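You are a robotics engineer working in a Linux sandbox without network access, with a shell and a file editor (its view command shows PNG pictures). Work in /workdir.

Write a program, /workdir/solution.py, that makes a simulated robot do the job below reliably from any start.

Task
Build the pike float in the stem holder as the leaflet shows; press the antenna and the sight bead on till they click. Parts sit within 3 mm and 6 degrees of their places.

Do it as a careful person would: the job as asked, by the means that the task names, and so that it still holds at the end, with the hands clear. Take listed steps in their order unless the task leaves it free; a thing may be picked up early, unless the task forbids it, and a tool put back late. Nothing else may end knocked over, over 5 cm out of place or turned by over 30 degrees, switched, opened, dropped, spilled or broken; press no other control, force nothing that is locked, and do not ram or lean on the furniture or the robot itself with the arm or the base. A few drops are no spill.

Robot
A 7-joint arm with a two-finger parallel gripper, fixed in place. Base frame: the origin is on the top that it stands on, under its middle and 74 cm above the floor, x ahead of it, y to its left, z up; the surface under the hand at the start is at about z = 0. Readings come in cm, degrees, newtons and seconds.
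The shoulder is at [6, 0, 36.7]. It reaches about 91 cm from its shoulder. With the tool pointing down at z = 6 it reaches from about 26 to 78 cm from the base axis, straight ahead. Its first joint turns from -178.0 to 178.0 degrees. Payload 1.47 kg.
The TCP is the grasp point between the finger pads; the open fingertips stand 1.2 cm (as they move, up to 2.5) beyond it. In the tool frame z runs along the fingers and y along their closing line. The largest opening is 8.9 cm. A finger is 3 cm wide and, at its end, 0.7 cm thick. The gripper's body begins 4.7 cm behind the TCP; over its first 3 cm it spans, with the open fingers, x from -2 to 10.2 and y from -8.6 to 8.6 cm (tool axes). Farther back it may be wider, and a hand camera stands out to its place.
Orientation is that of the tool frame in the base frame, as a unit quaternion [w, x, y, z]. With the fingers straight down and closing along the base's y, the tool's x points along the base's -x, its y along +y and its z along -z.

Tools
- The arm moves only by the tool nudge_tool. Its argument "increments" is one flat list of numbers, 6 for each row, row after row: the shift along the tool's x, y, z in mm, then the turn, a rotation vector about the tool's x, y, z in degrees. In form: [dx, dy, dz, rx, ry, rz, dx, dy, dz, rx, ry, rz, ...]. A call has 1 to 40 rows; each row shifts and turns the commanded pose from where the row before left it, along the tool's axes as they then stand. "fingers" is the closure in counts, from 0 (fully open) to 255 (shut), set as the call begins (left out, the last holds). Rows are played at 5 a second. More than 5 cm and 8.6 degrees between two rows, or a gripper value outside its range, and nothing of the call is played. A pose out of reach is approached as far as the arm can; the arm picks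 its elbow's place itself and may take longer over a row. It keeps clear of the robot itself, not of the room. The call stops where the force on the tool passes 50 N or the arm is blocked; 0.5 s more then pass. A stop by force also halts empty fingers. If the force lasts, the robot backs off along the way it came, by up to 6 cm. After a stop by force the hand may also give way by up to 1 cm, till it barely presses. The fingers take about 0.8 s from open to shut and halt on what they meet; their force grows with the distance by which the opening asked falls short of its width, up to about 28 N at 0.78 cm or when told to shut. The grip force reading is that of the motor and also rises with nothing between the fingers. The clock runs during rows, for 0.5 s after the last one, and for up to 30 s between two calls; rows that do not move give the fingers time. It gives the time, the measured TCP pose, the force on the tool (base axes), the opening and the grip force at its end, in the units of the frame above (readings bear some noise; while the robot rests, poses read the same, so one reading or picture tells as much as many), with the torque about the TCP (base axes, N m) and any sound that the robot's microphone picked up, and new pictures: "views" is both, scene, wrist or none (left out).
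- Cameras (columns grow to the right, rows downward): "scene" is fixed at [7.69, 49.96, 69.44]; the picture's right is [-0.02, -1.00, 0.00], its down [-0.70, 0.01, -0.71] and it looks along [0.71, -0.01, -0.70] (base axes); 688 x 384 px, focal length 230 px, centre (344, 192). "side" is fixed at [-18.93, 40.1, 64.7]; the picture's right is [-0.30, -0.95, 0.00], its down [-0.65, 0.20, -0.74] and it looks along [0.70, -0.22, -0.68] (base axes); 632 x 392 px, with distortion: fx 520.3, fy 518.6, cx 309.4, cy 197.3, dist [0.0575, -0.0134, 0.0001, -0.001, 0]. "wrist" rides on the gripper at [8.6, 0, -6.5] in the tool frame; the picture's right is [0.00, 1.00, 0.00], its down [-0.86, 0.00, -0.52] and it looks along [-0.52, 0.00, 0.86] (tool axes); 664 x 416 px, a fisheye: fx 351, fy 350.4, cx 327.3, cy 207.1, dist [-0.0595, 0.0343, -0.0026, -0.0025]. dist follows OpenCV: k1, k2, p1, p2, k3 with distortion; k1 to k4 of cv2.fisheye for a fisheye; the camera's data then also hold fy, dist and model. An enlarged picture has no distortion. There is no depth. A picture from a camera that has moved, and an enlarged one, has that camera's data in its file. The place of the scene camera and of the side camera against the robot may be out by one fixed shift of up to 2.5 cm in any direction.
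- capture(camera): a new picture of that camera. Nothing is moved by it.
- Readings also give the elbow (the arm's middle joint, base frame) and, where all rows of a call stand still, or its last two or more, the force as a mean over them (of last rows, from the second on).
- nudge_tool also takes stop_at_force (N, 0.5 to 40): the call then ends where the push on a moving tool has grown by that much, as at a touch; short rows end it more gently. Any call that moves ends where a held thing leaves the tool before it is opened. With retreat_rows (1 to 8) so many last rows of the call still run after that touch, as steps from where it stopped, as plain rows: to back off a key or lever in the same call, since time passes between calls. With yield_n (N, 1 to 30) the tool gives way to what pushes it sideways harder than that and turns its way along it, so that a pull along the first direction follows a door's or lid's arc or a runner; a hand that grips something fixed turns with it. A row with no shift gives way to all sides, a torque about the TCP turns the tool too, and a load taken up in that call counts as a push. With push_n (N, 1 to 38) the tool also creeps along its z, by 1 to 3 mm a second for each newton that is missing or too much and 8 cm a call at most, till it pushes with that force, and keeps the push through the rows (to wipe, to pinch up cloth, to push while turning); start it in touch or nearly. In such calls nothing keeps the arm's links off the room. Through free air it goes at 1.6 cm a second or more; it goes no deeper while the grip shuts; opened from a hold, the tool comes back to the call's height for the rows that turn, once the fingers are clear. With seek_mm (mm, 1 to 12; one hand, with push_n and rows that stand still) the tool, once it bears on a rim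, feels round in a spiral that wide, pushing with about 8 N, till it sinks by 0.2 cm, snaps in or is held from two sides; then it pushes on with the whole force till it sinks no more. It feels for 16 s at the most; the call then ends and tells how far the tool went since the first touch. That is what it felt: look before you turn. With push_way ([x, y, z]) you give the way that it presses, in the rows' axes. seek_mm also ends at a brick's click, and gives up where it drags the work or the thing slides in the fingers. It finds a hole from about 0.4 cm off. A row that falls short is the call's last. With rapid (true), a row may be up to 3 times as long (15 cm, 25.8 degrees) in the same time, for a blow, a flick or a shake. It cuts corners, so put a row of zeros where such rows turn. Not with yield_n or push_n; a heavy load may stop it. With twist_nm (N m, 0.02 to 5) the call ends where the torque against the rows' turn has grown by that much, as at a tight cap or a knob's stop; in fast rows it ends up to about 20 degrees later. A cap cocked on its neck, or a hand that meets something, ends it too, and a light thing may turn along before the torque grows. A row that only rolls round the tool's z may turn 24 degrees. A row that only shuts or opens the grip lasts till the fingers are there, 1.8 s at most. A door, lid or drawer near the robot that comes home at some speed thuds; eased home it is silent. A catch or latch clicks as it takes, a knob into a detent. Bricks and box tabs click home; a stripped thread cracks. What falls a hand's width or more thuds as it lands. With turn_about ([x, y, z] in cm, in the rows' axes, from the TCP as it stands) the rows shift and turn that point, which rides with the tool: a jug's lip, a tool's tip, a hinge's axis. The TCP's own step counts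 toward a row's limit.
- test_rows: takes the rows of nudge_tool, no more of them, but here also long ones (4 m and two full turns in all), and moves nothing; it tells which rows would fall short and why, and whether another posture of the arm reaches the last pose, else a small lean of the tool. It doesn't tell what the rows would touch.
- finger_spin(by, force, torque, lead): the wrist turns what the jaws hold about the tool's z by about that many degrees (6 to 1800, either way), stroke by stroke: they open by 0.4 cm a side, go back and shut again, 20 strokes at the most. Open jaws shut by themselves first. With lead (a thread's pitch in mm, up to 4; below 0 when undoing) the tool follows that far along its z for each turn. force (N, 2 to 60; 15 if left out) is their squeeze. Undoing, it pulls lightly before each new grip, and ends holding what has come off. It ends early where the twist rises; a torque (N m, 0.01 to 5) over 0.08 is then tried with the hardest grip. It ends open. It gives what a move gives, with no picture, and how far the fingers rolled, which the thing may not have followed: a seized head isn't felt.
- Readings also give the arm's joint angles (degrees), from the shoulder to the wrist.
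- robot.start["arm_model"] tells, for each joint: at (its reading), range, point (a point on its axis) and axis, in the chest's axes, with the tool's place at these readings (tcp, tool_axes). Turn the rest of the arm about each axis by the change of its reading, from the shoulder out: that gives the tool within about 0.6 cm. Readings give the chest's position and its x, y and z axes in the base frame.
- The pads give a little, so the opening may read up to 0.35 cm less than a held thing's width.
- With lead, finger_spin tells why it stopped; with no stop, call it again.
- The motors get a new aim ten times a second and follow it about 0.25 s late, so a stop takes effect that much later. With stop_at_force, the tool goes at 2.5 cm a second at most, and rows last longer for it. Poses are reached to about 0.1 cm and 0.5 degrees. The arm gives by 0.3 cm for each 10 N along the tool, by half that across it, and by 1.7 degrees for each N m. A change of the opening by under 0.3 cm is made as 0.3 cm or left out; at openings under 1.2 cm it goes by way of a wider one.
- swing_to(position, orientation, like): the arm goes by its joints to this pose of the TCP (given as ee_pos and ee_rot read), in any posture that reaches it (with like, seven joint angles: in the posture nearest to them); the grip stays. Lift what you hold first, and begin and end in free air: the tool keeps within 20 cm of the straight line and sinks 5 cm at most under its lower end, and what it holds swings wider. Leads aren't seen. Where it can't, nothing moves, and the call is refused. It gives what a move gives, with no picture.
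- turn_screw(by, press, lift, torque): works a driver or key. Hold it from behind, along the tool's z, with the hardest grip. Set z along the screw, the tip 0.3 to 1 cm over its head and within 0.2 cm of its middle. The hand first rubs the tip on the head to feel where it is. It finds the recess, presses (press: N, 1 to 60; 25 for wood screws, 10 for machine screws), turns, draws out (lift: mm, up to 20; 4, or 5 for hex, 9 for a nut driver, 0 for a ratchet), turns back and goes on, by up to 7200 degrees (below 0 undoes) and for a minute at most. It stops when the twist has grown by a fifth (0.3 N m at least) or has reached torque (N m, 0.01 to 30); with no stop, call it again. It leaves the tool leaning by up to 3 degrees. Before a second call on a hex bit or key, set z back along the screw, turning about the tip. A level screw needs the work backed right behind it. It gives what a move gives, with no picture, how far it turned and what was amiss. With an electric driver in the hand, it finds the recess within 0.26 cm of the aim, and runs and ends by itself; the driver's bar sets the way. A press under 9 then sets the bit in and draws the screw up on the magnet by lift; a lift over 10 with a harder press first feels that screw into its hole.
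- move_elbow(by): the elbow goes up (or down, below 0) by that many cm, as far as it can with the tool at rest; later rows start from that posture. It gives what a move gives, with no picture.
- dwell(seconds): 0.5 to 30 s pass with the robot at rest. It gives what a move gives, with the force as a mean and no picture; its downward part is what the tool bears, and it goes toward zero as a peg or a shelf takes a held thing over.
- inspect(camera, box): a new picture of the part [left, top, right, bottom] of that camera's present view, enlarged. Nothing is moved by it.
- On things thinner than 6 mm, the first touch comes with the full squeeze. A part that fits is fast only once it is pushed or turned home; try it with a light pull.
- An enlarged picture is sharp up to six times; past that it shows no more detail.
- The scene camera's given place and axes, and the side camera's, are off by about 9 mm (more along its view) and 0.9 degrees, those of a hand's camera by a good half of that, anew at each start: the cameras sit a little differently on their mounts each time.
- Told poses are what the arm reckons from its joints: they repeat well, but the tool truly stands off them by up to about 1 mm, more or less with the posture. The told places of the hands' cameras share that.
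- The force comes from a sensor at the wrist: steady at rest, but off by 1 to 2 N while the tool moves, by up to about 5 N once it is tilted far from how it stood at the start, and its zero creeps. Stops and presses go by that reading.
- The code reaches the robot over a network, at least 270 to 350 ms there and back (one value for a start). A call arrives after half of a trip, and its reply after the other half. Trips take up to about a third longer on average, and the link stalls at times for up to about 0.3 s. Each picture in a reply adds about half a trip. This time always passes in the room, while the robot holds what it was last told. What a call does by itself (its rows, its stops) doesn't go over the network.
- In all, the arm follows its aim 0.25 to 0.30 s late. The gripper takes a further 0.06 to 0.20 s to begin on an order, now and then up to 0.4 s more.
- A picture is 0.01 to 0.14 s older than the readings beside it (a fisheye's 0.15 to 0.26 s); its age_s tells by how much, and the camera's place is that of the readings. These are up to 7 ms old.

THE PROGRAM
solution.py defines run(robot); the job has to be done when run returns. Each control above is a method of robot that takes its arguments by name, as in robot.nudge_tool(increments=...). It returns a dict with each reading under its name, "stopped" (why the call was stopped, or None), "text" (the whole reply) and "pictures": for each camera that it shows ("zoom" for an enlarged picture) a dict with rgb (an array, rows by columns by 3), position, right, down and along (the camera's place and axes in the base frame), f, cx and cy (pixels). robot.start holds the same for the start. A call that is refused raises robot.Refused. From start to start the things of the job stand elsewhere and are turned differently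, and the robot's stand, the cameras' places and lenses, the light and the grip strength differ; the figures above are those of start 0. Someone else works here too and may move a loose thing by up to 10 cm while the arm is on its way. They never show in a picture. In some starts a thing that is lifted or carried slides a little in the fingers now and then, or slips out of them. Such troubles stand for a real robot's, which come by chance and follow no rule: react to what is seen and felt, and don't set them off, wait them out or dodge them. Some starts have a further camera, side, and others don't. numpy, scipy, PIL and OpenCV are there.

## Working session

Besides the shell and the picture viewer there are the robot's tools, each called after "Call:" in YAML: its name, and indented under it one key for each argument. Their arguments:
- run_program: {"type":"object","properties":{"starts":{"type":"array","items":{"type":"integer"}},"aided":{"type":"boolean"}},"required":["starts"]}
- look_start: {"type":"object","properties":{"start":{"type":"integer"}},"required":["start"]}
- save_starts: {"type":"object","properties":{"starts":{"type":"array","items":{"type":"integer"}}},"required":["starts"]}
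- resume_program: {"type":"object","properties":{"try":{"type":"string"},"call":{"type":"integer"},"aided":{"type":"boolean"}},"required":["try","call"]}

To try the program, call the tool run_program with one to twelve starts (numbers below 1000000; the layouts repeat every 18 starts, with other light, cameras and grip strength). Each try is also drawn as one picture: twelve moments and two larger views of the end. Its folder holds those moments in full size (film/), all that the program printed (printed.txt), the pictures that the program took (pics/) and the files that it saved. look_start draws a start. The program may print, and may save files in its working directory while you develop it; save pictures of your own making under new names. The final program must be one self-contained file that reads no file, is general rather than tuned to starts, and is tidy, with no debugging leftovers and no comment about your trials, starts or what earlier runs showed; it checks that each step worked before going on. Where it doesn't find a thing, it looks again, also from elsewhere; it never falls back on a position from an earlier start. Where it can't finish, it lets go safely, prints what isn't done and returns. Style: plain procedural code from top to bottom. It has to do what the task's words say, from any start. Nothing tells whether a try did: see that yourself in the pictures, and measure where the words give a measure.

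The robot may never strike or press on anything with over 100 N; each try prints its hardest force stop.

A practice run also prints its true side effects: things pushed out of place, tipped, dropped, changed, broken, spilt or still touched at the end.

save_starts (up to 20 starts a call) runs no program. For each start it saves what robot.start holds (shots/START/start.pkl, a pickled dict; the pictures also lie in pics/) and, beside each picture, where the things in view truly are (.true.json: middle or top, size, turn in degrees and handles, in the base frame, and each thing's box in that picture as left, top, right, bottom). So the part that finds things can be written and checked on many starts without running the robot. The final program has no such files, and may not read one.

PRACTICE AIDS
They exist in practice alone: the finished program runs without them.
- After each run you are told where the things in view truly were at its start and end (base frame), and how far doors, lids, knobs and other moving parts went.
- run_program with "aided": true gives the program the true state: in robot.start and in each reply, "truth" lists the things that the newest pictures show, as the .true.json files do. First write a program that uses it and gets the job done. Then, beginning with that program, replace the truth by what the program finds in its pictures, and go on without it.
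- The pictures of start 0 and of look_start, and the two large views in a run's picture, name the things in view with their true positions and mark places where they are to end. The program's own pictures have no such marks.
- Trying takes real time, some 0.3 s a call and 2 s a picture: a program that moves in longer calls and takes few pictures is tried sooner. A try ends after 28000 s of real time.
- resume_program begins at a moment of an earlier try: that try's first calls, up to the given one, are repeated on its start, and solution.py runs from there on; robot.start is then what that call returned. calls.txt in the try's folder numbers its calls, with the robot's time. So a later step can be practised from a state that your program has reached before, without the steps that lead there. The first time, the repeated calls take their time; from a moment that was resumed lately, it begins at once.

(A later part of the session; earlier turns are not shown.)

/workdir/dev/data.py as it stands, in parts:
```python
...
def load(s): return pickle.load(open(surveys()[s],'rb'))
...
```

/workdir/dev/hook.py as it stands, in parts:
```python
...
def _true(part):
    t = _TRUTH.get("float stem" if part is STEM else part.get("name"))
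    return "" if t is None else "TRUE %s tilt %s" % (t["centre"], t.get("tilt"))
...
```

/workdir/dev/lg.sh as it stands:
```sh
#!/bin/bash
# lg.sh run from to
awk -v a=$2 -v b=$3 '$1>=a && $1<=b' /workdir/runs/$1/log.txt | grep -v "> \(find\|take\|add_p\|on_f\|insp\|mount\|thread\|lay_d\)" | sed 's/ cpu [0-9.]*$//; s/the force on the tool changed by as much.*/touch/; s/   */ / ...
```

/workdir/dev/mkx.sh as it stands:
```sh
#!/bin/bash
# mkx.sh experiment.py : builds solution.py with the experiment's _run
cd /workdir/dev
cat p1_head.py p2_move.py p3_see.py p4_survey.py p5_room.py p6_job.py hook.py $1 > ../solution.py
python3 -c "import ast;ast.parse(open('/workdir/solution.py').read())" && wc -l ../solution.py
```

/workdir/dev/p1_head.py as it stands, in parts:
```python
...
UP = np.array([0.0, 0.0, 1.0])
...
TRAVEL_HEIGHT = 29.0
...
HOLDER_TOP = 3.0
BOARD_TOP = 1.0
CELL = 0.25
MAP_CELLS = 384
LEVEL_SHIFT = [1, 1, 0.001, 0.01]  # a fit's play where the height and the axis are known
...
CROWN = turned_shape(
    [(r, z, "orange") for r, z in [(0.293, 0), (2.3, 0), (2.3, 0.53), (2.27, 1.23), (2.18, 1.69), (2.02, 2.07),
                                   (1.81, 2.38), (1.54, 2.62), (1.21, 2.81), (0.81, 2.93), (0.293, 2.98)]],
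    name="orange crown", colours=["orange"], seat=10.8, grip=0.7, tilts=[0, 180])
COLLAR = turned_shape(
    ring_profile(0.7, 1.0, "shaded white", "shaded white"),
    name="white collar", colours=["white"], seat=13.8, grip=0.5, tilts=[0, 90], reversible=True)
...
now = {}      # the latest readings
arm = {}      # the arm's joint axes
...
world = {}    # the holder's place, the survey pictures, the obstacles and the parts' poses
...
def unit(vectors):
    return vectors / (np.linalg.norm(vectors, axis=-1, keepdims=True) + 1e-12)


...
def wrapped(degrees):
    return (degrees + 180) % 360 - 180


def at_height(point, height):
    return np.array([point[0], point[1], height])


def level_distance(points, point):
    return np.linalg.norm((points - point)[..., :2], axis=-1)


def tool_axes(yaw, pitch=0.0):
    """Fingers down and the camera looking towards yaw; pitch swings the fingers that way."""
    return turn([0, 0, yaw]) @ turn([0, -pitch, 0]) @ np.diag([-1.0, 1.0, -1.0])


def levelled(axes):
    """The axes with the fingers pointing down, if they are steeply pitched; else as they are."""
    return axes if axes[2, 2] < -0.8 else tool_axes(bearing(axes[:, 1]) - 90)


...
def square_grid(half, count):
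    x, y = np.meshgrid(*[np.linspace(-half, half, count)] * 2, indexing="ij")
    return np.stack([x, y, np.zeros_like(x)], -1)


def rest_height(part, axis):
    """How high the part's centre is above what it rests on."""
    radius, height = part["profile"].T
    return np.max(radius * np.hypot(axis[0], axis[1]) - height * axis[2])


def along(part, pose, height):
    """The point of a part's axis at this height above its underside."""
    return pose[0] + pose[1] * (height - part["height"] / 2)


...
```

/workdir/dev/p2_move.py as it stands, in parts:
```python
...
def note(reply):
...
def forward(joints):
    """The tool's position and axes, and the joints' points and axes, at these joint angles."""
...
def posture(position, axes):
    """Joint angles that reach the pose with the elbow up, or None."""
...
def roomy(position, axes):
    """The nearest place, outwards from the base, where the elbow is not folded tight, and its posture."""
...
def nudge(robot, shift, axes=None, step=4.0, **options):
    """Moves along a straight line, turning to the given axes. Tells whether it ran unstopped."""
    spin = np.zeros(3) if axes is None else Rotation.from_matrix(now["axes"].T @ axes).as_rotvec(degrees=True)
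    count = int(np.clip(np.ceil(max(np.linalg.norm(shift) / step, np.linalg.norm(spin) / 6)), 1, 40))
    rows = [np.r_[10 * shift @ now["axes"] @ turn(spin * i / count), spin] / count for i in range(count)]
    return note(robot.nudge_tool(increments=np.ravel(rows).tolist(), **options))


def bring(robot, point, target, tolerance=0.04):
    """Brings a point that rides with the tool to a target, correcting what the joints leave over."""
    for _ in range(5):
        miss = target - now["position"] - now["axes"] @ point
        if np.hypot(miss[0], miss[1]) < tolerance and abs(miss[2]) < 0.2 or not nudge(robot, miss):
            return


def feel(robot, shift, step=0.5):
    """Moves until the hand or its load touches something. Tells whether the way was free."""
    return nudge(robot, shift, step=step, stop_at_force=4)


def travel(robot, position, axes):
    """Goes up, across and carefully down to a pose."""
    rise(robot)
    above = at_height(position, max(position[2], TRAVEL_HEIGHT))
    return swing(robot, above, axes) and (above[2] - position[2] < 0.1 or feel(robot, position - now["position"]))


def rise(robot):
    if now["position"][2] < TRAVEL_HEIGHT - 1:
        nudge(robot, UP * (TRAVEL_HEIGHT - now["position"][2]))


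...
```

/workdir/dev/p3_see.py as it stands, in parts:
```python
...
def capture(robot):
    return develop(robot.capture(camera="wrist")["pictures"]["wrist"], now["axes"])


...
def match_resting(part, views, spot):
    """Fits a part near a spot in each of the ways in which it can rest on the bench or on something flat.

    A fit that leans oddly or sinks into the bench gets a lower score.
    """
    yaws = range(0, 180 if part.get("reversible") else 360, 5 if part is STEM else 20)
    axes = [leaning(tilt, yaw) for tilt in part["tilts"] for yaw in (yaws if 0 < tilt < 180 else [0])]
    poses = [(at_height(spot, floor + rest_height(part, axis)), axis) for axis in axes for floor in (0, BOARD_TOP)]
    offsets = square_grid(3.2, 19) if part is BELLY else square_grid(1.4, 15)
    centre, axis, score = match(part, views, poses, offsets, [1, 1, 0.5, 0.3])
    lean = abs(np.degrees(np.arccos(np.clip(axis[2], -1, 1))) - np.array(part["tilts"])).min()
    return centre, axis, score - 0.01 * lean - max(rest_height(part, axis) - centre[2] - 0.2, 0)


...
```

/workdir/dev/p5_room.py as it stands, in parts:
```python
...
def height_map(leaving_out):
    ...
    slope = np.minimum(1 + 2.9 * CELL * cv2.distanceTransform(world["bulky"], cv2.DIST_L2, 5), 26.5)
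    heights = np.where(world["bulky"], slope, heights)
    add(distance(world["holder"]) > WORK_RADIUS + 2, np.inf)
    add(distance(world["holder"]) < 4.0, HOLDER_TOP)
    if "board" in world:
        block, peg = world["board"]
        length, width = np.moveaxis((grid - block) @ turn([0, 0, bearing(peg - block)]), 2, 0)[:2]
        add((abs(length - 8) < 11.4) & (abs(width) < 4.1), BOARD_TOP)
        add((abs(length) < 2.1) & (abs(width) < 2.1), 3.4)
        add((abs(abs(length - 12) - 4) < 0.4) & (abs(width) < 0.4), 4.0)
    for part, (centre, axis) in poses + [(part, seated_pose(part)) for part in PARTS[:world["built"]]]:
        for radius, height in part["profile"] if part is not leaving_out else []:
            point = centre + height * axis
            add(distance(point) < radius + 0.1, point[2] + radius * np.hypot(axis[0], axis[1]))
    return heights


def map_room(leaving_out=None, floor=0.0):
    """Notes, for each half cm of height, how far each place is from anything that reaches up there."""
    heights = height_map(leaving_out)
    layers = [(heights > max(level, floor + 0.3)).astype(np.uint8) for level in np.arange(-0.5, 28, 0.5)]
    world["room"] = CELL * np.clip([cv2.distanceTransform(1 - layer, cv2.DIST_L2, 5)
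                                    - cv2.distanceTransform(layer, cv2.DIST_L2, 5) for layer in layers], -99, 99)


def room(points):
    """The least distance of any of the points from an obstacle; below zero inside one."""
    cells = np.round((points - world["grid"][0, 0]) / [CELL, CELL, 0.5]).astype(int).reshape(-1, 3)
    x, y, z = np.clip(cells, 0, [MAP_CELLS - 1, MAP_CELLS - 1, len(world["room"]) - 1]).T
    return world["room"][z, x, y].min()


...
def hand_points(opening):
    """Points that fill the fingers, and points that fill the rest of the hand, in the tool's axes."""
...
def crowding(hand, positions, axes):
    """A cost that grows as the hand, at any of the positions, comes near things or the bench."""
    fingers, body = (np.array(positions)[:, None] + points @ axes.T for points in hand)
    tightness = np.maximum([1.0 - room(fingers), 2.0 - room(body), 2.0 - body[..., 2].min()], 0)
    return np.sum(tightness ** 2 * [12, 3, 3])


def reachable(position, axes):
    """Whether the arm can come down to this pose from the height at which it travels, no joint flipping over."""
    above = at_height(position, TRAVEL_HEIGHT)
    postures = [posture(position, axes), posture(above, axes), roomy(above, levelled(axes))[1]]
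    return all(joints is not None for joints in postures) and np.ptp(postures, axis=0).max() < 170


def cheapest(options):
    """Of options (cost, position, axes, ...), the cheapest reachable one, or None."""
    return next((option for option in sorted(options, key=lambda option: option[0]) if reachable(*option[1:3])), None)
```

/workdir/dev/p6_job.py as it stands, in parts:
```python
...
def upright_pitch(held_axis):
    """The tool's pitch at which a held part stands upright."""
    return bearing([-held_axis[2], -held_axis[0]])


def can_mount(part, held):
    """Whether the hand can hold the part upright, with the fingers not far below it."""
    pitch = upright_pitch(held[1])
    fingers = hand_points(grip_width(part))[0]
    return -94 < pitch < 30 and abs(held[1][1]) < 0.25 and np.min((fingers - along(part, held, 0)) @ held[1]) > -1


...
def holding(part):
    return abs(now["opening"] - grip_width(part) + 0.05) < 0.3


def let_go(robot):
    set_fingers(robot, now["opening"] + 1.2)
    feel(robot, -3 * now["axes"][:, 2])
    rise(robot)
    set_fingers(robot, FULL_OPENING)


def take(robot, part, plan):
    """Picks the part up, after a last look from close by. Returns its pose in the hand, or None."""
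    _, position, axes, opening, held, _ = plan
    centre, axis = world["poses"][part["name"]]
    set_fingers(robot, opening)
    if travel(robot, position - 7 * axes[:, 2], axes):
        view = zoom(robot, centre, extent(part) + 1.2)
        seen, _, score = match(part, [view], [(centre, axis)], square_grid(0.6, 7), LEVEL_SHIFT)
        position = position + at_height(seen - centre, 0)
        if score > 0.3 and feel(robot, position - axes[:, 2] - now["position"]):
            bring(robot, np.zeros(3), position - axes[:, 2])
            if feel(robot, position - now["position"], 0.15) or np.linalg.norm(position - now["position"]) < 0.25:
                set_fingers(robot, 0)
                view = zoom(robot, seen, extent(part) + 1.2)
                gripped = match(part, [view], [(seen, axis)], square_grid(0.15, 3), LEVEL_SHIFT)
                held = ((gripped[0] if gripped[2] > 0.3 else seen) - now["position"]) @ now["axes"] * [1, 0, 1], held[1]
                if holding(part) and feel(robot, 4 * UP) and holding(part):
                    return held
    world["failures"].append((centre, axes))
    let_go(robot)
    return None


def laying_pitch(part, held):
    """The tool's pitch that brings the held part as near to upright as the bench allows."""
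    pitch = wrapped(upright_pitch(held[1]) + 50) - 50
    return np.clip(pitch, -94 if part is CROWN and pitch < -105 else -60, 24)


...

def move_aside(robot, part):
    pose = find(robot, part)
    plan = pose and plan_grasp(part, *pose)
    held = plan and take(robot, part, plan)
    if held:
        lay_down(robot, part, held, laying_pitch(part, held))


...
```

View /workdir/runs/021_start19/film.png

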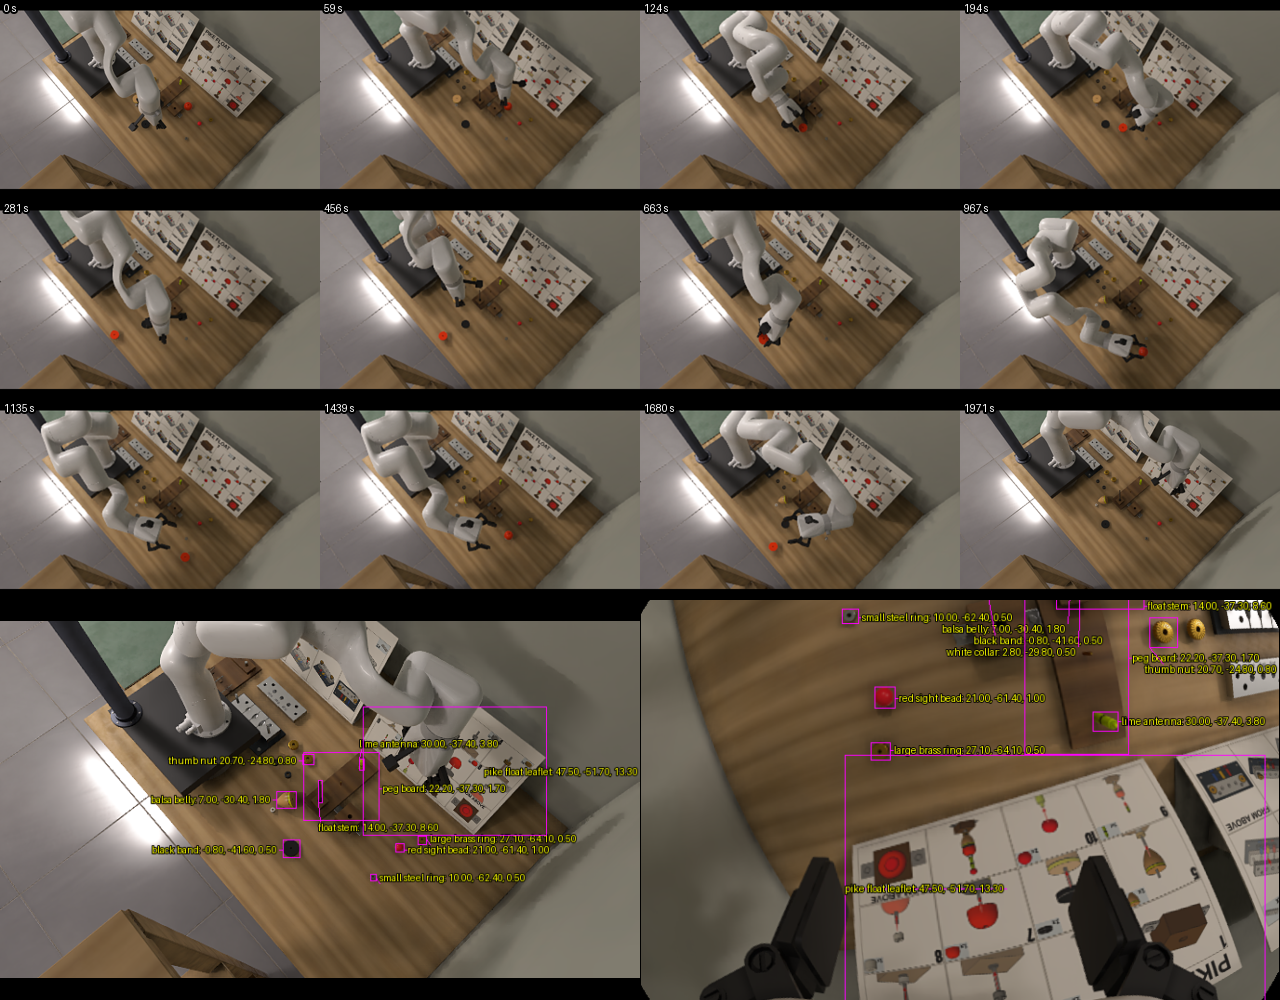

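```bash
cd /workdir/dev; grep -h "spots stem" ../runs/019_start*/log.txt ../runs/021*/log.txt | sed 's/.*) (\[/[/' | cut -c1-110 | head -8; python3 - <<'E'
def sub(f,a,b):
    s=open(f).read(); assert s.count(a)==1,(f,a,s.count(a)); open(f,'w').write(s.replace(a,b))
def between(f,a,b,new):
    s=open(f).read(); i=s.index(a); j=s.index(b,i+1); open(f,'w').write(s[:i]+new+s[j:])
sub('p1_head.py','BOARD_TOP = 1.0\n','BOARD_TOP = 1.0\nBLOCK_TOP = 3.4  # the block on the peg board in which the stem stands at first\n')
sub('p1_head.py','grip=0.7, tilts=[0, 180])','grip=0.7, tilts=[0, 105, 180])')
sub('p5_room.py','(abs(width) < 2.1), 3.4)','(abs(width) < 2.1), BLOCK_TOP)')
between('p5_room.py','def reachable(','def cheapest(','''def reachable(position, axes):
    """Whether the arm can come down to this pose with no joint flipping over and its wrist clear."""
    above = at_height(position - 7 * axes[:, 2], TRAVEL_HEIGHT)
    postures = [posture(place, axes) for place in (position, at_height(position, TRAVEL_HEIGHT), above)]
    postures.append(roomy(above, levelled(axes))[1])
    if any(joints is None for joints in postures) or np.ptp(postures, axis=0).max() > 170:
        return False
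    wrist = forward(postures[0])[2][5]
    return wrist[2] > 24 or wrist[2] > 8 and room(wrist - 6.5 * UP) > 6


''')
sub('p3_see.py','''    poses = [(at_height(spot, floor + rest_height(part, axis)), axis) for axis in axes for floor in (0, BOARD_TOP)]
''','''    floors = [0, BOARD_TOP]
    floors += [HOLDER_TOP] * int(level_distance(spot, world["holder"]) < 4)
    floors += [BLOCK_TOP] * int("board" in world and level_distance(spot, world["board"][0]) < 3)
    poses = [(at_height(spot, floor + rest_height(part, axis)), axis) for axis in axes for floor in floors]
''')
f='p6_job.py'
sub(f,'''    return -94 < pitch < 30 and abs(held[1][1]) < 0.25 and np.min((fingers - along(part, held, 0)) @ held[1]) > -1''',
'''    below = np.max((along(part, held, 0) - fingers) @ held[1])
    return -94 < pitch < 30 and abs(held[1][1]) < 0.25 and below < (1.2 if part is COLLAR else 3)''')
sub(f,'if score > 0.3 and feel(','if score > 0.2 and feel(')
between(f,'def laying_pitch(','def move_aside(','''def laying_pitch(held):
    """The tool's pitch that brings the held part as near to upright as the bench allows."""
    return np.clip(wrapped(upright_pitch(held[1]) + 50) - 50, -60, 24)


def resting_places(part, axis):
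    """Free patches of the bench; for the crown on its side, which would roll over, the stem block's hole."""
    if part is CROWN and axis[2] < 0.6 and "board" in world:
        return [at_height(world["board"][0], BLOCK_TOP)]
    spots = at_height(world["holder"], 0) + square_grid(27, 19).reshape(-1, 3)
    return [spot for spot in spots if room(spot) > 4 and level_distance(spot, world["holder"]) < 28]


def lay_down(robot, part, held, pitch):
    """Lays the held part down, with the tool at this pitch, where it can be taken again."""
    map_room(part)
    hand, options, descent = hand_points(now["opening"] + 1.2), [], None
    for spot in resting_places(part, tool_axes(0, pitch) @ held[1]):
        for yaw in range(0, 360, 30):
            axes = tool_axes(yaw, pitch)
            position = spot + UP * rest_height(part, axes @ held[1]) - axes @ held[0]
            position[2] = max(position[2], -np.min(hand[0] @ axes[2]), 1.3 - np.min(hand[1] @ axes[2]))
            cost = crowding(hand, [position], axes) - min(room(spot), 10)
            options.append((cost + 0.2 * abs(level_distance(spot, arm["base"]) - 52), position, axes, spot))
    while holding(part) and (option := cheapest(options)):
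        _, position, axes, spot = option
        options = [other for other in options if level_distance(other[3], spot) > 8 or other[2][:, 1] @ axes[:, 1] < 0.7]
        if travel(robot, position + UP, axes):
            bring(robot, np.zeros(3), position + UP)
            world["spots"][part["name"]], descent = [spot], 1.4
            break
    if holding(part):
        feel(robot, -(descent or now["position"][2]) * UP, 0.1)
    let_go(robot)


''')
s=open(f).read().replace('laying_pitch(part, held)','laying_pitch(held)'); open(f,'w').write(s)
E
cat > x4.py <<'E'

_can, _lay, _mount, _add = can_mount, laying_pitch, mount, add_part
_X = dict(first=False, mode=None)
def can_mount(part, held): return False if _X["first"] and _X["mode"] == "turn" else _can(part, held)
def laying_pitch(held):
    if _X["first"] and _X["mode"] == "turn":
        _X["first"] = False; return -60
    return _lay(held)
def mount(robot, part, held):
    if _X["first"] and _X["mode"] == "drop":
        _X["first"] = False
        rise(robot); s = (0.37 * (world["built"] + 1) + abs(robot.start["ee_pos"][1])) % 1
        nudge(robot, at_height(world["holder"] - now["position"], 0) * 0.7 * s)
        nudge(robot, at_height(unit(world["holder"] - now["position"]), 0) * 4, step=1.0, fingers=0)
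        note(robot.dwell(seconds=3)); capture(robot)
        print("dropped", part["name"], _true(part))
        return False
    return _mount(robot, part, held)
def add_part(robot, part):
    _X["first"] = True
    return _add(robot, part)
_run0 = _run
def _run(robot):
    _X["mode"] = _MODES.get(robot.start["ee_pos"][0], "drop"); print("mode", _X["mode"])
    _run0(robot)
E
python3 - <<'E'
import pickle
m={pickle.load(open(f'/workdir/shots/{s}/start.pkl','rb'))['ee_pos'][0]:'turn' for s in (0,5)}
open('/workdir/dev/x4.py','a').write('_MODES = %r\n'%m)
E
./mkx.sh x4.py
```

```text
[ 14.03 -37.19   8.33], [-0.  0.  1.]) TRUE [14.0, -37.3, 8.6] tilt 0
[ 10.34 -33.17   8.31], [ 0. -0.  1.]) TRUE [10.4, -33.2, 8.6] tilt 0
[37.27 21.66  7.66], [ 0. -0.  1.]) TRUE [37.3, 21.6, 8.6] tilt 0
[44.41 18.25  8.3 ], [-0.  0.  1.]) TRUE [44.3, 18.3, 8.6] tilt 0
[26.06 24.96  8.38], [-0. -0.  1.]) TRUE [26.0, 24.9, 8.6] tilt 0
[ 21.98 -14.44   0.25], [-0.19  0.98  0.01]) TRUE [26.4, -36.5, 8.6] tilt 0
[ 22.22 -14.59   0.52], [-0.19  0.98 -0.  ]) TRUE [26.4, -36.5, 8.6] tilt 0
[ 21.79 -14.61   0.57], [-0.2   0.98 -0.06]) TRUE [26.4, -36.5, 8.6] tilt 0
1306 ../solution.py
```

Call:
run_program:
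  starts: [0,5,6,7]
  aided: true

```text
start 0: the program ran to its end; ended at 4165 s after 2250 calls; force stops 0; side effects: none; picture: runs/022_start0/film.png
truly, at the start (base frame, cm): float stem middle [24.7, 26.3, 8.6], turned -13.0 degrees; small steel ring middle [49.0, 38.9, 0.5], turned 101.0 degrees; large brass ring middle [55.2, 45.3, 0.5], turned 129.0 degrees; balsa belly middle [26.8, 15.5, 2.4], turned 158.0 degrees; black band middle [49.5, 25.9, 0.5], turned -154.0 degrees; orange crown middle [38.4, 10.9, 1.5], turned 111.0 degrees; white collar middle [35.6, 20.1, 0.5], turned 165.0 degrees; lime antenna middle [28.3, 41.9, 3.8], turned -13.0 degrees; red sight bead middle [40.9, 18.5, 1.0], turned 40.0 degrees; peg board middle [26.6, 34.3, 1.7], turned -13.0 degrees; steel spacer middle [14.5, 23.2, 0.5], turned 0.0 degrees; thumb nut middle [14.8, 30.7, 0.8], turned 0.0 degrees; steel spacer middle [9.0, 23.2, 0.5], turned 0.0 degrees; thumb nut middle [8.5, 30.7, 0.8], turned 0.0 degrees
truly, at the end (base frame, cm): float stem middle [36.5, 26.7, 8.2], turned -111.0 degrees; small steel ring middle [36.5, 26.7, 3.8], turned 180.0 degrees; large brass ring middle [36.5, 26.7, 4.7], turned 171.0 degrees; balsa belly middle [36.6, 26.6, 7.5], turned -85.0 degrees; black band middle [53.9, 17.4, 2.2], turned 0.0 degrees; orange crown middle [38.4, 10.9, 1.5], turned 111.0 degrees; white collar middle [35.6, 20.1, 0.5], turned 165.0 degrees; lime antenna middle [28.3, 41.9, 3.8], turned -13.0 degrees; red sight bead middle [40.9, 18.5, 1.0], turned 40.0 degrees; peg board middle [26.6, 34.3, 1.7], turned -13.0 degrees; steel spacer middle [14.5, 23.2, 0.5], turned 0.0 degrees; thumb nut middle [14.8, 30.7, 0.8],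 turned 0.0 degrees; thumb nut middle [8.5, 30.7, 0.8], turned 0.0 degrees
mode turn
199 mount failed stem
216 find failed stem
222 on_float failed stem
388 mount failed stem
410 find failed stem
416 on_float failed stem
548 mount failed stem
567 find failed stem
573 on_float failed stem
716 mount failed stem
737 find failed stem
743 on_float failed stem
883 mount failed stem
905 find failed stem
911 on_float failed stem
1050 mount failed stem
1254 take failed large brass ring
1457 find failed black band
1463 on_float failed black band
1521 find failed black band
1527 on_float failed black band
1583 find failed black band
1589 on_float failed black band
1643 find failed black band
1649 on_float failed black band
1709 find failed black band
1715 on_float failed black band
1773 find failed black band
1779 on_float failed black band
1845 find failed black band
1851 on_float failed black band
1907 find failed black band
1913 on_float failed black band
1969 find failed black band
1975 on_float failed black band
2038 find failed black band
2044 on_float failed black band
2104 find failed black band
2110 on_float failed black band
2167 find failed black band
2174 on_float failed black band
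2244 find failed black band
2250 on_float failed black band
Not put on: black band, orange crown, white collar, lime antenna, red sight bead
built 4 calls 2250 clock 4163.5 cpu 439

start 5: the program ran to its end; ended at 1375 s after 671 calls; force stops 0; side effects: none; picture: runs/022_start5/film.png
truly, at the start (base frame, cm): float stem middle [26.4, -36.5, 8.6], turned -77.0 degrees; small steel ring middle [29.8, -72.5, 0.5], turned -105.0 degrees; large brass ring middle [18.1, -35.9, 0.5], turned -117.0 degrees; balsa belly middle [16.8, -47.8, 2.4], turned -53.0 degrees; black band middle [38.1, -63.8, 0.5], turned 150.0 degrees; orange crown middle [40.6, -45.3, 1.5], turned -97.0 degrees; white collar middle [18.2, -20.1, 0.5], turned -85.0 degrees; lime antenna middle [42.0, -32.9, 3.8], turned -77.0 degrees; red sight bead middle [23.9, -55.4, 1.0], turned -37.0 degrees; sinker mould leaflet middle [58.1, -4.0, 13.3], turned -90.0 degrees; mould top middle [38.7, -4.0, 0.8], turned -90.0 degrees; thumb nut middle [30.7, -18.5, 0.8], turned -90.0 degrees; thumb nut middle [30.7, -24.8, 0.8], turned -90.0 degrees; steel spacer middle [23.2, -19.0, 0.5], turned -90.0 degrees; steel spacer middle [23.2, -24.5, 0.5], turned -90.0 degrees; peg board middle [34.5, -34.6, 1.7], turned -77.0 degrees
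truly, at the end (base frame, cm): float stem middle [0.7, -52.7, 0.5], turned -60.0 degrees; small steel ring middle [29.8, -72.5, 0.5], turned -105.0 degrees; large brass ring middle [18.1, -35.9, 0.5], turned -117.0 degrees; balsa belly middle [16.8, -47.8, 2.4], turned -53.0 degrees; black band middle [38.1, -63.8, 0.5], turned 150.0 degrees; orange crown middle [40.6, -45.3, 1.5], turned -97.0 degrees; white collar middle [18.2, -20.1, 0.5], turned -85.0 degrees; lime antenna middle [42.0, -32.9, 3.8], turned -77.0 degrees; red sight bead middle [23.9, -55.4, 1.0], turned -37.0 degrees; peg board middle [34.5, -34.6, 1.7], turned -77.0 degrees; steel spacer middle [23.2, -24.5, 0.5], turned -90.0 degrees; thumb nut middle [30.7, -24.8, 0.8], turned -90.0 degrees; steel spacer middle [23.2, -19.0, 0.5], turned -90.0 degrees; thumb nut middle [30.7, -18.5, 0.8], turned -90.0 degrees; pike float leaflet middle [58.1, -46.5, 13.3], turned -90.0 degrees
mode turn
218 mount failed stem
236 find failed stem
242 on_float failed stem
316 find failed stem
322 on_float failed stem
358 take failed stem
491 mount failed stem
513 find failed stem
519 on_float failed stem
581 take failed stem
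Not put on: stem, small steel ring, large brass ring, balsa belly, black band, orange crown, white collar, lime antenna, red sight bead
built 0 calls 671 clock 1373.7 cpu 230

start 6: the program ran to its end; ended at 1571 s after 840 calls; force stops 0; side effects: none; picture: runs/022_start6/film.png
truly, at the start (base frame, cm): float stem middle [35.7, 20.6, 8.6], turned 0.0 degrees; small steel ring middle [60.1, 36.9, 0.5], turned -176.0 degrees; large brass ring middle [52.9, 37.5, 0.5], turned -179.0 degrees; balsa belly middle [52.3, 30.5, 2.4], turned -25.0 degrees; black band middle [76.8, 25.1, 0.5], turned 56.0 degrees; orange crown middle [57.4, 13.9, 1.5], turned -61.0 degrees; white collar middle [58.1, 21.1, 0.5], turned 138.0 degrees; lime antenna middle [35.8, 36.6, 3.8], turned 0.0 degrees; red sight bead middle [42.1, 7.6, 1.0], turned 113.0 degrees; blue-lidded stock jar middle [65.7, -40.0, 37.1], turned 180.0 degrees; blue jar lid middle [65.7, -40.0, 44.7], turned 180.0 degrees
truly, at the end (base frame, cm): float stem middle [40.3, 18.3, 2.2], turned -78.0 degrees; small steel ring middle [60.1, 36.9, 0.5], turned -176.0 degrees; large brass ring middle [52.9, 37.5, 0.5], turned -179.0 degrees; balsa belly middle [52.3, 30.5, 2.4], turned -25.0 degrees; black band middle [76.8, 25.1, 0.5], turned 56.0 degrees; orange crown middle [57.4, 13.9, 1.5], turned -61.0 degrees; white collar middle [58.1, 21.1, 0.5], turned 138.0 degrees; lime antenna middle [35.8, 36.6, 3.8], turned 0.0 degrees; red sight bead middle [42.1, 7.6, 1.0], turned 113.0 degrees; peg board middle [35.7, 28.9, 1.7], turned 0.0 degrees; thumb nut middle [24.8, 25.7, 0.8], turned 0.0 degrees; steel spacer middle [24.5, 18.2, 0.5], turned 0.0 degrees; thumb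 nut middle [18.5, 25.7, 0.8], turned 0.0 degrees; steel spacer middle [19.0, 18.2, 0.5], turned 0.0 degrees; pike float leaflet middle [48.9, 52.4, 13.3], turned 1.0 degrees; mould top middle [4.0, 33.7, 0.8], turned 0.0 degrees
mode drop
dropped stem TRUE [37.0, 20.7, 10.2] tilt 1
154 on_float failed stem
210 find failed stem
216 on_float failed stem
262 find failed stem
268 on_float failed stem
328 find failed stem
334 on_float failed stem
374 find failed stem
380 on_float failed stem
448 find failed stem
454 on_float failed stem
507 find failed stem
514 on_float failed stem
572 find failed stem
578 on_float failed stem
616 find failed stem
622 on_float failed stem
676 find failed stem
682 on_float failed stem
716 find failed stem
722 on_float failed stem
790 find failed stem
796 on_float failed stem
833 find failed stem
840 on_float failed stem
Not put on: stem, small steel ring, large brass ring, balsa belly, black band, orange crown, white collar, lime antenna, red sight bead
built 0 calls 840 clock 1569.9 cpu 422

start 7: the program ran to its end; ended at 3685 s after 1734 calls; force stops 0; side effects: none; picture: runs/022_start7/film.png
truly, at the start (base frame, cm): float stem middle [35.3, 17.2, 8.6], turned 6.0 degrees; small steel ring middle [44.8, 17.3, 0.5], turned -82.0 degrees; large brass ring middle [63.9, 21.1, 0.5], turned -107.0 degrees; balsa belly middle [59.1, 34.8, 2.4], turned 175.0 degrees; black band middle [46.4, 10.3, 0.5], turned -6.0 degrees; orange crown middle [55.7, 16.6, 1.5], turned -7.0 degrees; white collar middle [44.7, 39.5, 0.5], turned 137.0 degrees; lime antenna middle [33.6, 33.1, 3.8], turned 6.0 degrees; red sight bead middle [58.9, 29.2, 1.0], turned 20.0 degrees; thumb nut middle [24.8, 30.7, 0.8], turned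 0.0 degrees; pike float leaflet middle [46.5, 58.1, 13.3], turned 0.0 degrees; peg board middle [34.4, 25.4, 1.7], turned 6.0 degrees; thumb nut middle [18.5, 30.7, 0.8], turned 0.0 degrees; steel spacer middle [24.5, 23.2, 0.5], turned 0.0 degrees; steel spacer middle [19.0, 23.2, 0.5], turned 0.0 degrees; mould top middle [4.0, 38.7, 0.8], turned 0.0 degrees
truly, at the end (base frame, cm): float stem middle [46.5, 26.7, 8.2], turned 11.0 degrees; small steel ring middle [46.6, 26.7, 3.7], turned -136.0 degrees; large brass ring middle [46.6, 26.7, 4.6], turned -128.0 degrees; balsa belly middle [46.5, 26.7, 7.5], turned -89.0 degrees; black band middle [46.5, 26.7, 10.3], turned 140.0 degrees; orange crown middle [46.5, 26.6, 12.3], turned 20.0 degrees; white collar middle [46.5, 26.7, 14.3], turned 142.0 degrees; lime antenna middle [46.5, 26.7, 17.7], turned 75.0 degrees; red sight bead middle [46.5, 26.7, 20.7], turned 129.0 degrees; pike float leaflet middle [46.5, 58.1, 13.3], turned 0.0 degrees; peg board middle [34.4, 25.4, 1.7], turned 6.0 degrees; thumb nut middle [24.7, 30.9, 0.8], turned -1.0 degrees; steel spacer middle [24.5, 23.2, 0.5], turned 0.0 degrees; thumb nut middle [18.5, 30.7, 0.8], turned 0.0 degrees
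mode drop
dropped stem TRUE [42.8, 23.7, 7.6] tilt 0
dropped small steel ring TRUE [43.2, 12.6, 0.5] tilt 0
181 mount failed small steel ring
215 take failed small steel ring
dropped large brass ring TRUE [55.2, 23.7, 0.5] tilt 0
dropped balsa belly TRUE [62.2, 30.8, 1.8] tilt 73
dropped black band TRUE [46.0, 18.2, 0.5] tilt 0
dropped orange crown TRUE [60.8, -8.1, 2.2] tilt 104
644 on_float failed orange crown
696 find failed orange crown
702 on_float failed orange crown
735 take failed orange crown
767 take failed orange crown
804 take failed orange crown
837 take failed orange crown
874 take failed orange crown
909 take failed orange crown
944 take failed orange crown
1027 take failed white collar
dropped white collar TRUE [29.2, 40.1, 0.7] tilt 90
dropped lime antenna TRUE [64.5, 33.6, 0.6] tilt 90
dropped red sight bead TRUE [63.3, 34.2, 1.0] tilt 107
1482 find failed red sight bead
1488 on_float failed red sight bead
1628 mount failed red sight bead
1642 find failed red sight bead
1648 on_float failed red sight bead
built 9 calls 1734 clock 3684.2 cpu 384
```

```bash
cd /workdir/dev; ./lg.sh 022_start0 52 108 175 | grep -v " - swing" | head -48; ./lg.sh 022_start0 196 223 150 | grep -v " - swing" | head -24
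```

```text
 52 118.1 < match stem ([24.66 26.21 8.55], [-0. 0. 1.], 0.49) TRUE [24.7, 26.3, 8.6] tilt 0
 53 121.2 - nudge [25.04, 26.77, 17.3] F [1.7, 2.5, 0.7] op 0.48 
 53 121.2 < take ([ 2.08 -0. 4.33], [-0.56 -0. -0.83]) TRUE [24.7, 26.3, 12.6] tilt 0
 53 121.2 inhand err [ 0.06 0.02 -0.11] tilt 0 est 0
 54 123.3 - nudge [25.1, 26.72, 29.01] F [1.7, 2.4, 0.3] op 0.48 
 56 128.5 - nudge [58.16, 13.52, 28.99] F [-0.2, -1.6, -1.2] op 0.48 
 57 139.4 - nudge [58.18, 13.59, 3.55] F [0.1, -1.5, -0.9] op 0.48 
 58 140.4 - nudge [58.14, 13.47, 3.57] F [0.0, -1.6, -0.9] op 0.48 
 59 144.0 - nudge [58.06, 13.49, 2.56] F [-0.3, -2.2, -0.4] op 0.48 STOP stopped in row 13: touch
 60 145.4 - nudge [58.05, 13.51, 2.58] F [-0.5, -1.6, 0.1] op 1.68 
 61 147.5 - nudge [56.85, 11.25, 4.08] F [0.2, -1.9, -0.9] op 1.68 
 62 149.8 - nudge [56.68, 11.25, 28.96] F [0.3, -1.3, -1.4] op 1.68 
 63 151.6 - nudge [56.72, 11.23, 28.94] F [0.3, -1.4, -1.2] op 8.88 
 63 151.6 < lay_down None TRUE [60.7, 17.2, 0.5] tilt 92
 64 155.1 - nudge [56.77, 11.21, 28.98] F [-0.2, 0.4, -0.1] op 8.88 
 70 167.6 < match stem ([60.76 17.21 0.44], [-0.51 -0.86 -0.02], 0.81) TRUE [60.7, 17.2, 0.5] tilt 92
 70 167.6 < find ([60.76 17.21 0.44], [-0.51 -0.86 -0.02]) TRUE [60.7, 17.2, 0.5] tilt 92
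 70 167.6 < plan_grasp stem (7.55, [58.93 14.12 2.66], R(yaw 59 pitch -0.0), 1.88, ([-3.6 0. 2.22], [ 1. -0. 0.02]), False) TRUE [60.7, 17.2, 0.5] tilt 92
 71 172.3 - nudge [50.53, 17.63, 28.97] F [-0.2, 0.3, -0.1] op 1.92 
 73 187.8 - nudge [58.91, 14.11, 9.55] F [-0.5, 0.2, 0.1] op 1.92 
 74 187.8 < match stem ([60.77 17.18 0.44], [-0.51 -0.86 -0.02], 0.80) TRUE [60.7, 17.2, 0.5] tilt 92
 75 191.7 - nudge [58.92, 14.09, 3.59] F [-0.3, 0.4, 0.0] op 1.92 
 76 193.9 - nudge [58.92, 14.09, 2.67] F [-0.2, 0.0, -0.1] op 1.92 
 77 195.4 - nudge [58.92, 14.09, 2.67] F [-0.1, 0.3, 0.1] op 0.48 
 78 195.4 < match stem ([60.79 17.15 0.44], [-0.51 -0.86 -0.02], 0.55) TRUE [60.8, 17.2, 0.5] tilt 92
 79 198.5 - nudge [58.91, 14.11, 6.73] F [-0.3, 0.1, 0.0] op 0.48 
 79 198.5 < take ([-3.58 -0. 2.24], [ 1. -0. 0.02]) TRUE [60.8, 17.3, 4.5] tilt 92
 79 198.5 inhand err [-0.13 -0.01 -0. ] tilt 92 est 91
 79 198.5 < plan_mount stem R(yaw -64 pitch -91.0) TRUE [60.8, 17.3, 4.5] tilt 92
 80 202.0 - nudge [59.03, 14.3, 28.84] F [0.0, 0.5, -0.1] op 0.48 
 82 212.2 - nudge [43.35, 21.93, 28.99] F [3.6, -1.3, -2.8] op 0.48 
 83 217.7 - nudge [43.28, 21.87, 17.73] F [3.9, -0.9, -2.2] op 0.48 
 85 222.3 - nudge [36.07, 18.41, 17.72] F [3.8, -1.5, -2.5] op 0.48 
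 86 222.3 < match shape ([37.76 27.22 3. ], [ 0. -0. 1.], 0.51) 
 87 222.3 < match stem ([35.08 20.51 14.17], [-0. 0. 1.], 0.53) TRUE [35.1, 20.5, 14.1] tilt 1
 87 222.3 < match stem ([35.07 20.55 14.13], [-0. 0.01 1. ], 0.53) TRUE [35.1, 20.5, 14.1] tilt 1
 87 222.3 < inspect_held ([-3.58 -0. 2.24], [ 1. -0. 0.02]) TRUE [35.1, 20.5, 14.1] tilt 1
 87 222.3 inhand err [-0.07 0.05 0.01] tilt 1 est 0
 88 227.5 - nudge [38.74, 25.15, 17.64] F [3.9, -1.2, -2.5] op 0.48 
 89 229.1 - nudge [38.78, 25.16, 15.62] F [4.0, -1.3, -2.2] op 0.48 
 90 230.2 - nudge [38.68, 25.18, 14.55] F [3.8, -1.1, -2.3] op 0.48 
 91 231.3 - nudge [38.81, 25.18, 14.53] F [3.9, -1.3, -2.3] op 0.48 
 92 232.4 - nudge [38.81, 25.18, 14.53] F [3.9, -1.3, -2.5] op 0.48 
 93 233.4 - nudge [38.8, 25.06, 14.67] F [4.3, -1.5, -2.4] op 0.48 
 94 234.5 - nudge [38.7, 25.21, 14.48] F [4.2, -1.2, -2.3] op 0.48 
 95 236.6 - nudge [38.73, 25.24, 14.24] F [4.1, -1.4, -1.8] op 0.48 STOP stopped in row 6: touch
 96 237.6 - nudge [38.72, 25.2, 14.58] F [3.7, -1.1, -2.3] op 0.48 
 97 238.6 - nudge [38.91, 25.21, 14.56] F [4.0, -1.3, -2.4] op 0.48 
 196 362.1 - nudge [39.0, 25.01, 14.49] F [4.1, -1.5, -2.4] op 0.48 
 197 363.2 - nudge [39.14, 25.02, 14.49] F [3.9, -1.2, -2.1] op 0.48 
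 198 365.4 - nudge [39.15, 25.04, 14.2] F [4.0, -1.4, -1.8] op 0.48 STOP stopped in row 7: touch
 199 366.4 - nudge [39.14, 25.01, 14.63] F [4.5, -1.6, -2.3] op 0.48 
 199 366.4 < thread False TRUE [38.2, 27.0, 11.0] tilt 2
 199 366.4 < mount False TRUE [38.2, 27.0, 11.0] tilt 2
 200 368.6 - nudge [39.1, 25.01, 29.01] F [4.2, -1.4, -2.4] op 0.48 
 201 372.6 - nudge [39.22, 25.06, 29.05] F [0.2, 0.1, 0.2] op 0.48 
 203 380.4 - nudge [57.57, 8.76, 29.02] F [2.8, 4.7, 1.0] op 0.48 
 204 388.0 - nudge [57.54, 8.77, 12.11] F [2.4, 4.9, 1.0] op 0.48 
 205 391.7 - nudge [57.52, 8.72, 10.8] F [2.5, 4.0, 3.8] op 0.48 
 206 392.9 - nudge [57.54, 8.81, 10.59] F [2.7, 4.8, 1.4] op 1.68 
 207 395.2 - nudge [57.49, 11.38, 12.16] F [2.3, 5.4, 1.0] op 1.68 
 208 397.0 - nudge [57.42, 11.37, 28.98] F [2.4, 4.7, 0.9] op 1.68 
 209 398.9 - nudge [57.44, 11.38, 28.97] F [2.9, 5.2, 1.2] op 8.88 
 209 398.9 < lay_down None TRUE [57.7, 4.7, 0.5] tilt 92
 210 402.1 - nudge [57.43, 11.42, 28.99] F [-0.4, 0.0, 0.1] op 8.88 
 216 409.9 < match stem ([57.7 7.38 0.56], [ 0.01 -1. 0. ], 0.37) TRUE [57.7, 4.7, 0.5] tilt 92
 216 409.9 < find None TRUE [57.7, 4.7, 0.5] tilt 92
 222 420.9 < match stem ([36.48 26.11 8.22], [-0.01 -0.01 1. ], 0.01) TRUE [57.7, 4.7, 0.5] tilt 92
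 222 420.9 < on_float None TRUE [57.7, 4.7, 0.5] tilt 92
 222 420.9 > survey_again stem 3
```

```bash
cd /workdir/dev; ./lg.sh 022_start5 60 140 175 | grep -v " - swing\| - nudge" | head -12;  python3 - <<'E'
import glob,cv2,numpy as np
fs=[sorted(glob.glob('/workdir/runs/%s/m_%04d_*.jpg'%(r,c)))[0] for r,c in [('022_start0',86),('022_start0',216)]]
import re
c=[int(l.split()[0]) for l in open('/workdir/runs/022_start5/log.txt') if 'match shape' in l and int(l.split()[0])>60][0]
fs.append(sorted(glob.glob('/workdir/runs/022_start5/m_%04d_*.jpg'%c))[0])
fs.append(sorted(glob.glob('/workdir/runs/022_start6/m_01[3-4]*.jpg'))[0])
ims=[cv2.imread(f) for f in fs]; print(fs)
ims=[np.pad(i,((0,0),(0,800-i.shape[1]),(0,0))) for i in ims]
cv2.imwrite('a.png',np.vstack([np.hstack(ims[:2]),np.hstack(ims[2:])]))
E
./lg.sh 022_start6 60 216 200 | grep "stem" | head -20
```

```text
 71 155.2 < lay_down None TRUE [3.0, -52.4, 0.5] tilt 92
 78 170.4 < match stem ([ 2.94 -52.31 0.51], [ 0. 1. -0.03], 0.77) TRUE [3.0, -52.4, 0.5] tilt 92
 78 170.4 < find ([ 2.94 -52.31 0.51], [ 0. 1. -0.03]) TRUE [3.0, -52.4, 0.5] tilt 92
 78 170.4 < plan_grasp stem (16.41, [ 2.95 -48.63 2.92], R(yaw 90 pitch 12.0), 1.88, ([4.1 0. 1.59], [-0.97 -0. 0.24]), False) TRUE [3.0, -52.4, 0.5] tilt 92
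 82 187.1 < match stem ([ 2.96 -52.32 0.51], [ 0. 1. -0.03], 0.36) TRUE [3.0, -52.4, 0.5] tilt 92
 90 199.0 < match stem ([ 2.94 -52.31 0.51], [ 0. 1. -0.03], 0.45) TRUE [3.0, -52.4, 0.5] tilt 92
 91 202.1 < take ([4.07 0. 1.61], [-0.97 -0. 0.24]) TRUE [3.0, -52.4, 4.5] tilt 92
 91 202.1 inhand err [ 0.04 -0.01 -0.01] tilt 92 est 92
 103 232.1 < lay_down None TRUE [2.9, -52.5, 0.5] tilt 92
 109 239.9 < match stem ([ 2.83 -52.33 0.4 ], [ 1. 0. -0.02], 0.71) TRUE [2.9, -52.5, 0.5] tilt 92
 109 239.9 < find ([ 2.83 -52.33 0.4 ], [ 1. 0. -0.02]) TRUE [2.9, -52.5, 0.5] tilt 92
 109 239.9 < plan_grasp stem (7.46, [ 6.43 -52.32 2.66], R(yaw -180 pitch -0.0), 1.88, ([-3.6 0. 2.26], [ 1. -0. 0.02]), False) TRUE [2.9, -52.5, 0.5] tilt 92
['/workdir/runs/022_start0/m_0086_007.jpg', '/workdir/runs/022_start0/m_0216_010.jpg', '/workdir/runs/022_start5/m_0128_010.jpg', '/workdir/runs/022_start6/m_0130_011.jpg']
 63 131.4 > survey_again stem 1
 79 158.0 < match stem ([36.73 20.73 9.11], [ 0. -0. 1.], 0.42) TRUE [36.9, 20.8, 10.2] tilt 0
 79 158.0 spots stem ([37.11 21.07], [24.11 19.82], [27.61 21.07], [26.86 16.32], [42.86 23.32], [31.11 21.07]) ([36.73 20.73 9.11], [ 0. -0. 1.]) TRUE [36.9, 20.8, 10.2] tilt 0
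 85 191.0 < match stem ([36.9 20.86 8.76], [-0. 0. 1.], 0.53) TRUE [36.9, 20.8, 10.2] tilt 0
 91 199.3 < match stem ([24. 18.51 0.39], [ 1. 0.02 -0.03], 0.06) TRUE [36.9, 20.8, 10.2] tilt 0
 97 206.1 < match stem ([27.42 22.48 0.45], [ 0.59 0.81 -0.01], 0.04) TRUE [36.9, 20.8, 10.2] tilt 0
 104 213.8 < match stem ([25.51 17.75 1.67], [ 0.98 -0.19 -0.05], 0.05) TRUE [36.9, 20.8, 10.2] tilt 0
 111 227.3 < match stem ([43.56 22.87 3.5 ], [ 0.94 0.35 -0.07], 0.04) TRUE [36.9, 20.8, 10.2] tilt 0
 117 235.8 < match stem ([32.65 19.68 1.48], [-0.91 -0.42 0.02], 0.08) TRUE [36.9, 20.8, 10.2] tilt 0
 117 235.8 < plan_grasp stem (0.05, [36.9 20.86 13.65], R(yaw -142 pitch -0.0), 1.88, ([0. 0.01 4.89], [-0. -0. -1.]), False) TRUE [36.9, 20.8, 10.2] tilt 0
 121 246.6 < match stem ([36.49 20.51 8.76], [-0. 0. 1.], 0.74) TRUE [36.9, 20.8, 10.2] tilt 0
 130 259.9 < match stem ([36.29 20.39 8.76], [-0. 0. 1.], 0.65) TRUE [36.9, 20.9, 10.2] tilt 0
 131 263.0 < plan_mount stem R(yaw -152 pitch 0.0) TRUE [36.9, 20.9, 14.2] tilt 0
 138 275.8 < match stem ([41.69 23.69 15.2 ], [-0. 0.01 1. ], 0.66) TRUE [42.4, 24.0, 16.6] tilt 0
 138 275.8 < match stem ([41.64 23.64 14.66], [0.04 0.02 1. ], 0.73) TRUE [42.4, 24.0, 16.6] tilt 0
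 154 302.8 < match stem ([46.45 21.92 8.02], [ 0. -0. 1.], 0.10) TRUE [40.3, 18.3, 2.2] tilt 106
 154 302.8 > survey_again stem 2
 170 329.5 < match stem ([25.24 18.24 7.76], [-0. 0. 1.], 0.10) TRUE [40.3, 18.3, 2.2] tilt 106
 170 329.5 spots stem ([26.61 19.07], [36.36 20.82], [35.86 16.57], [30.11 19.32], [23.36 18.57], [39.86 19.07]) ([25.24 18.24 7.76], [-0. 0. 1.]) TRUE [40.3, 18.3, 2.2] tilt 106
 176 356.1 < match stem ([26.92 18.41 0.98], [-1. -0.01 -0.03], 0.09) TRUE [40.3, 18.3, 2.2] tilt 106
```

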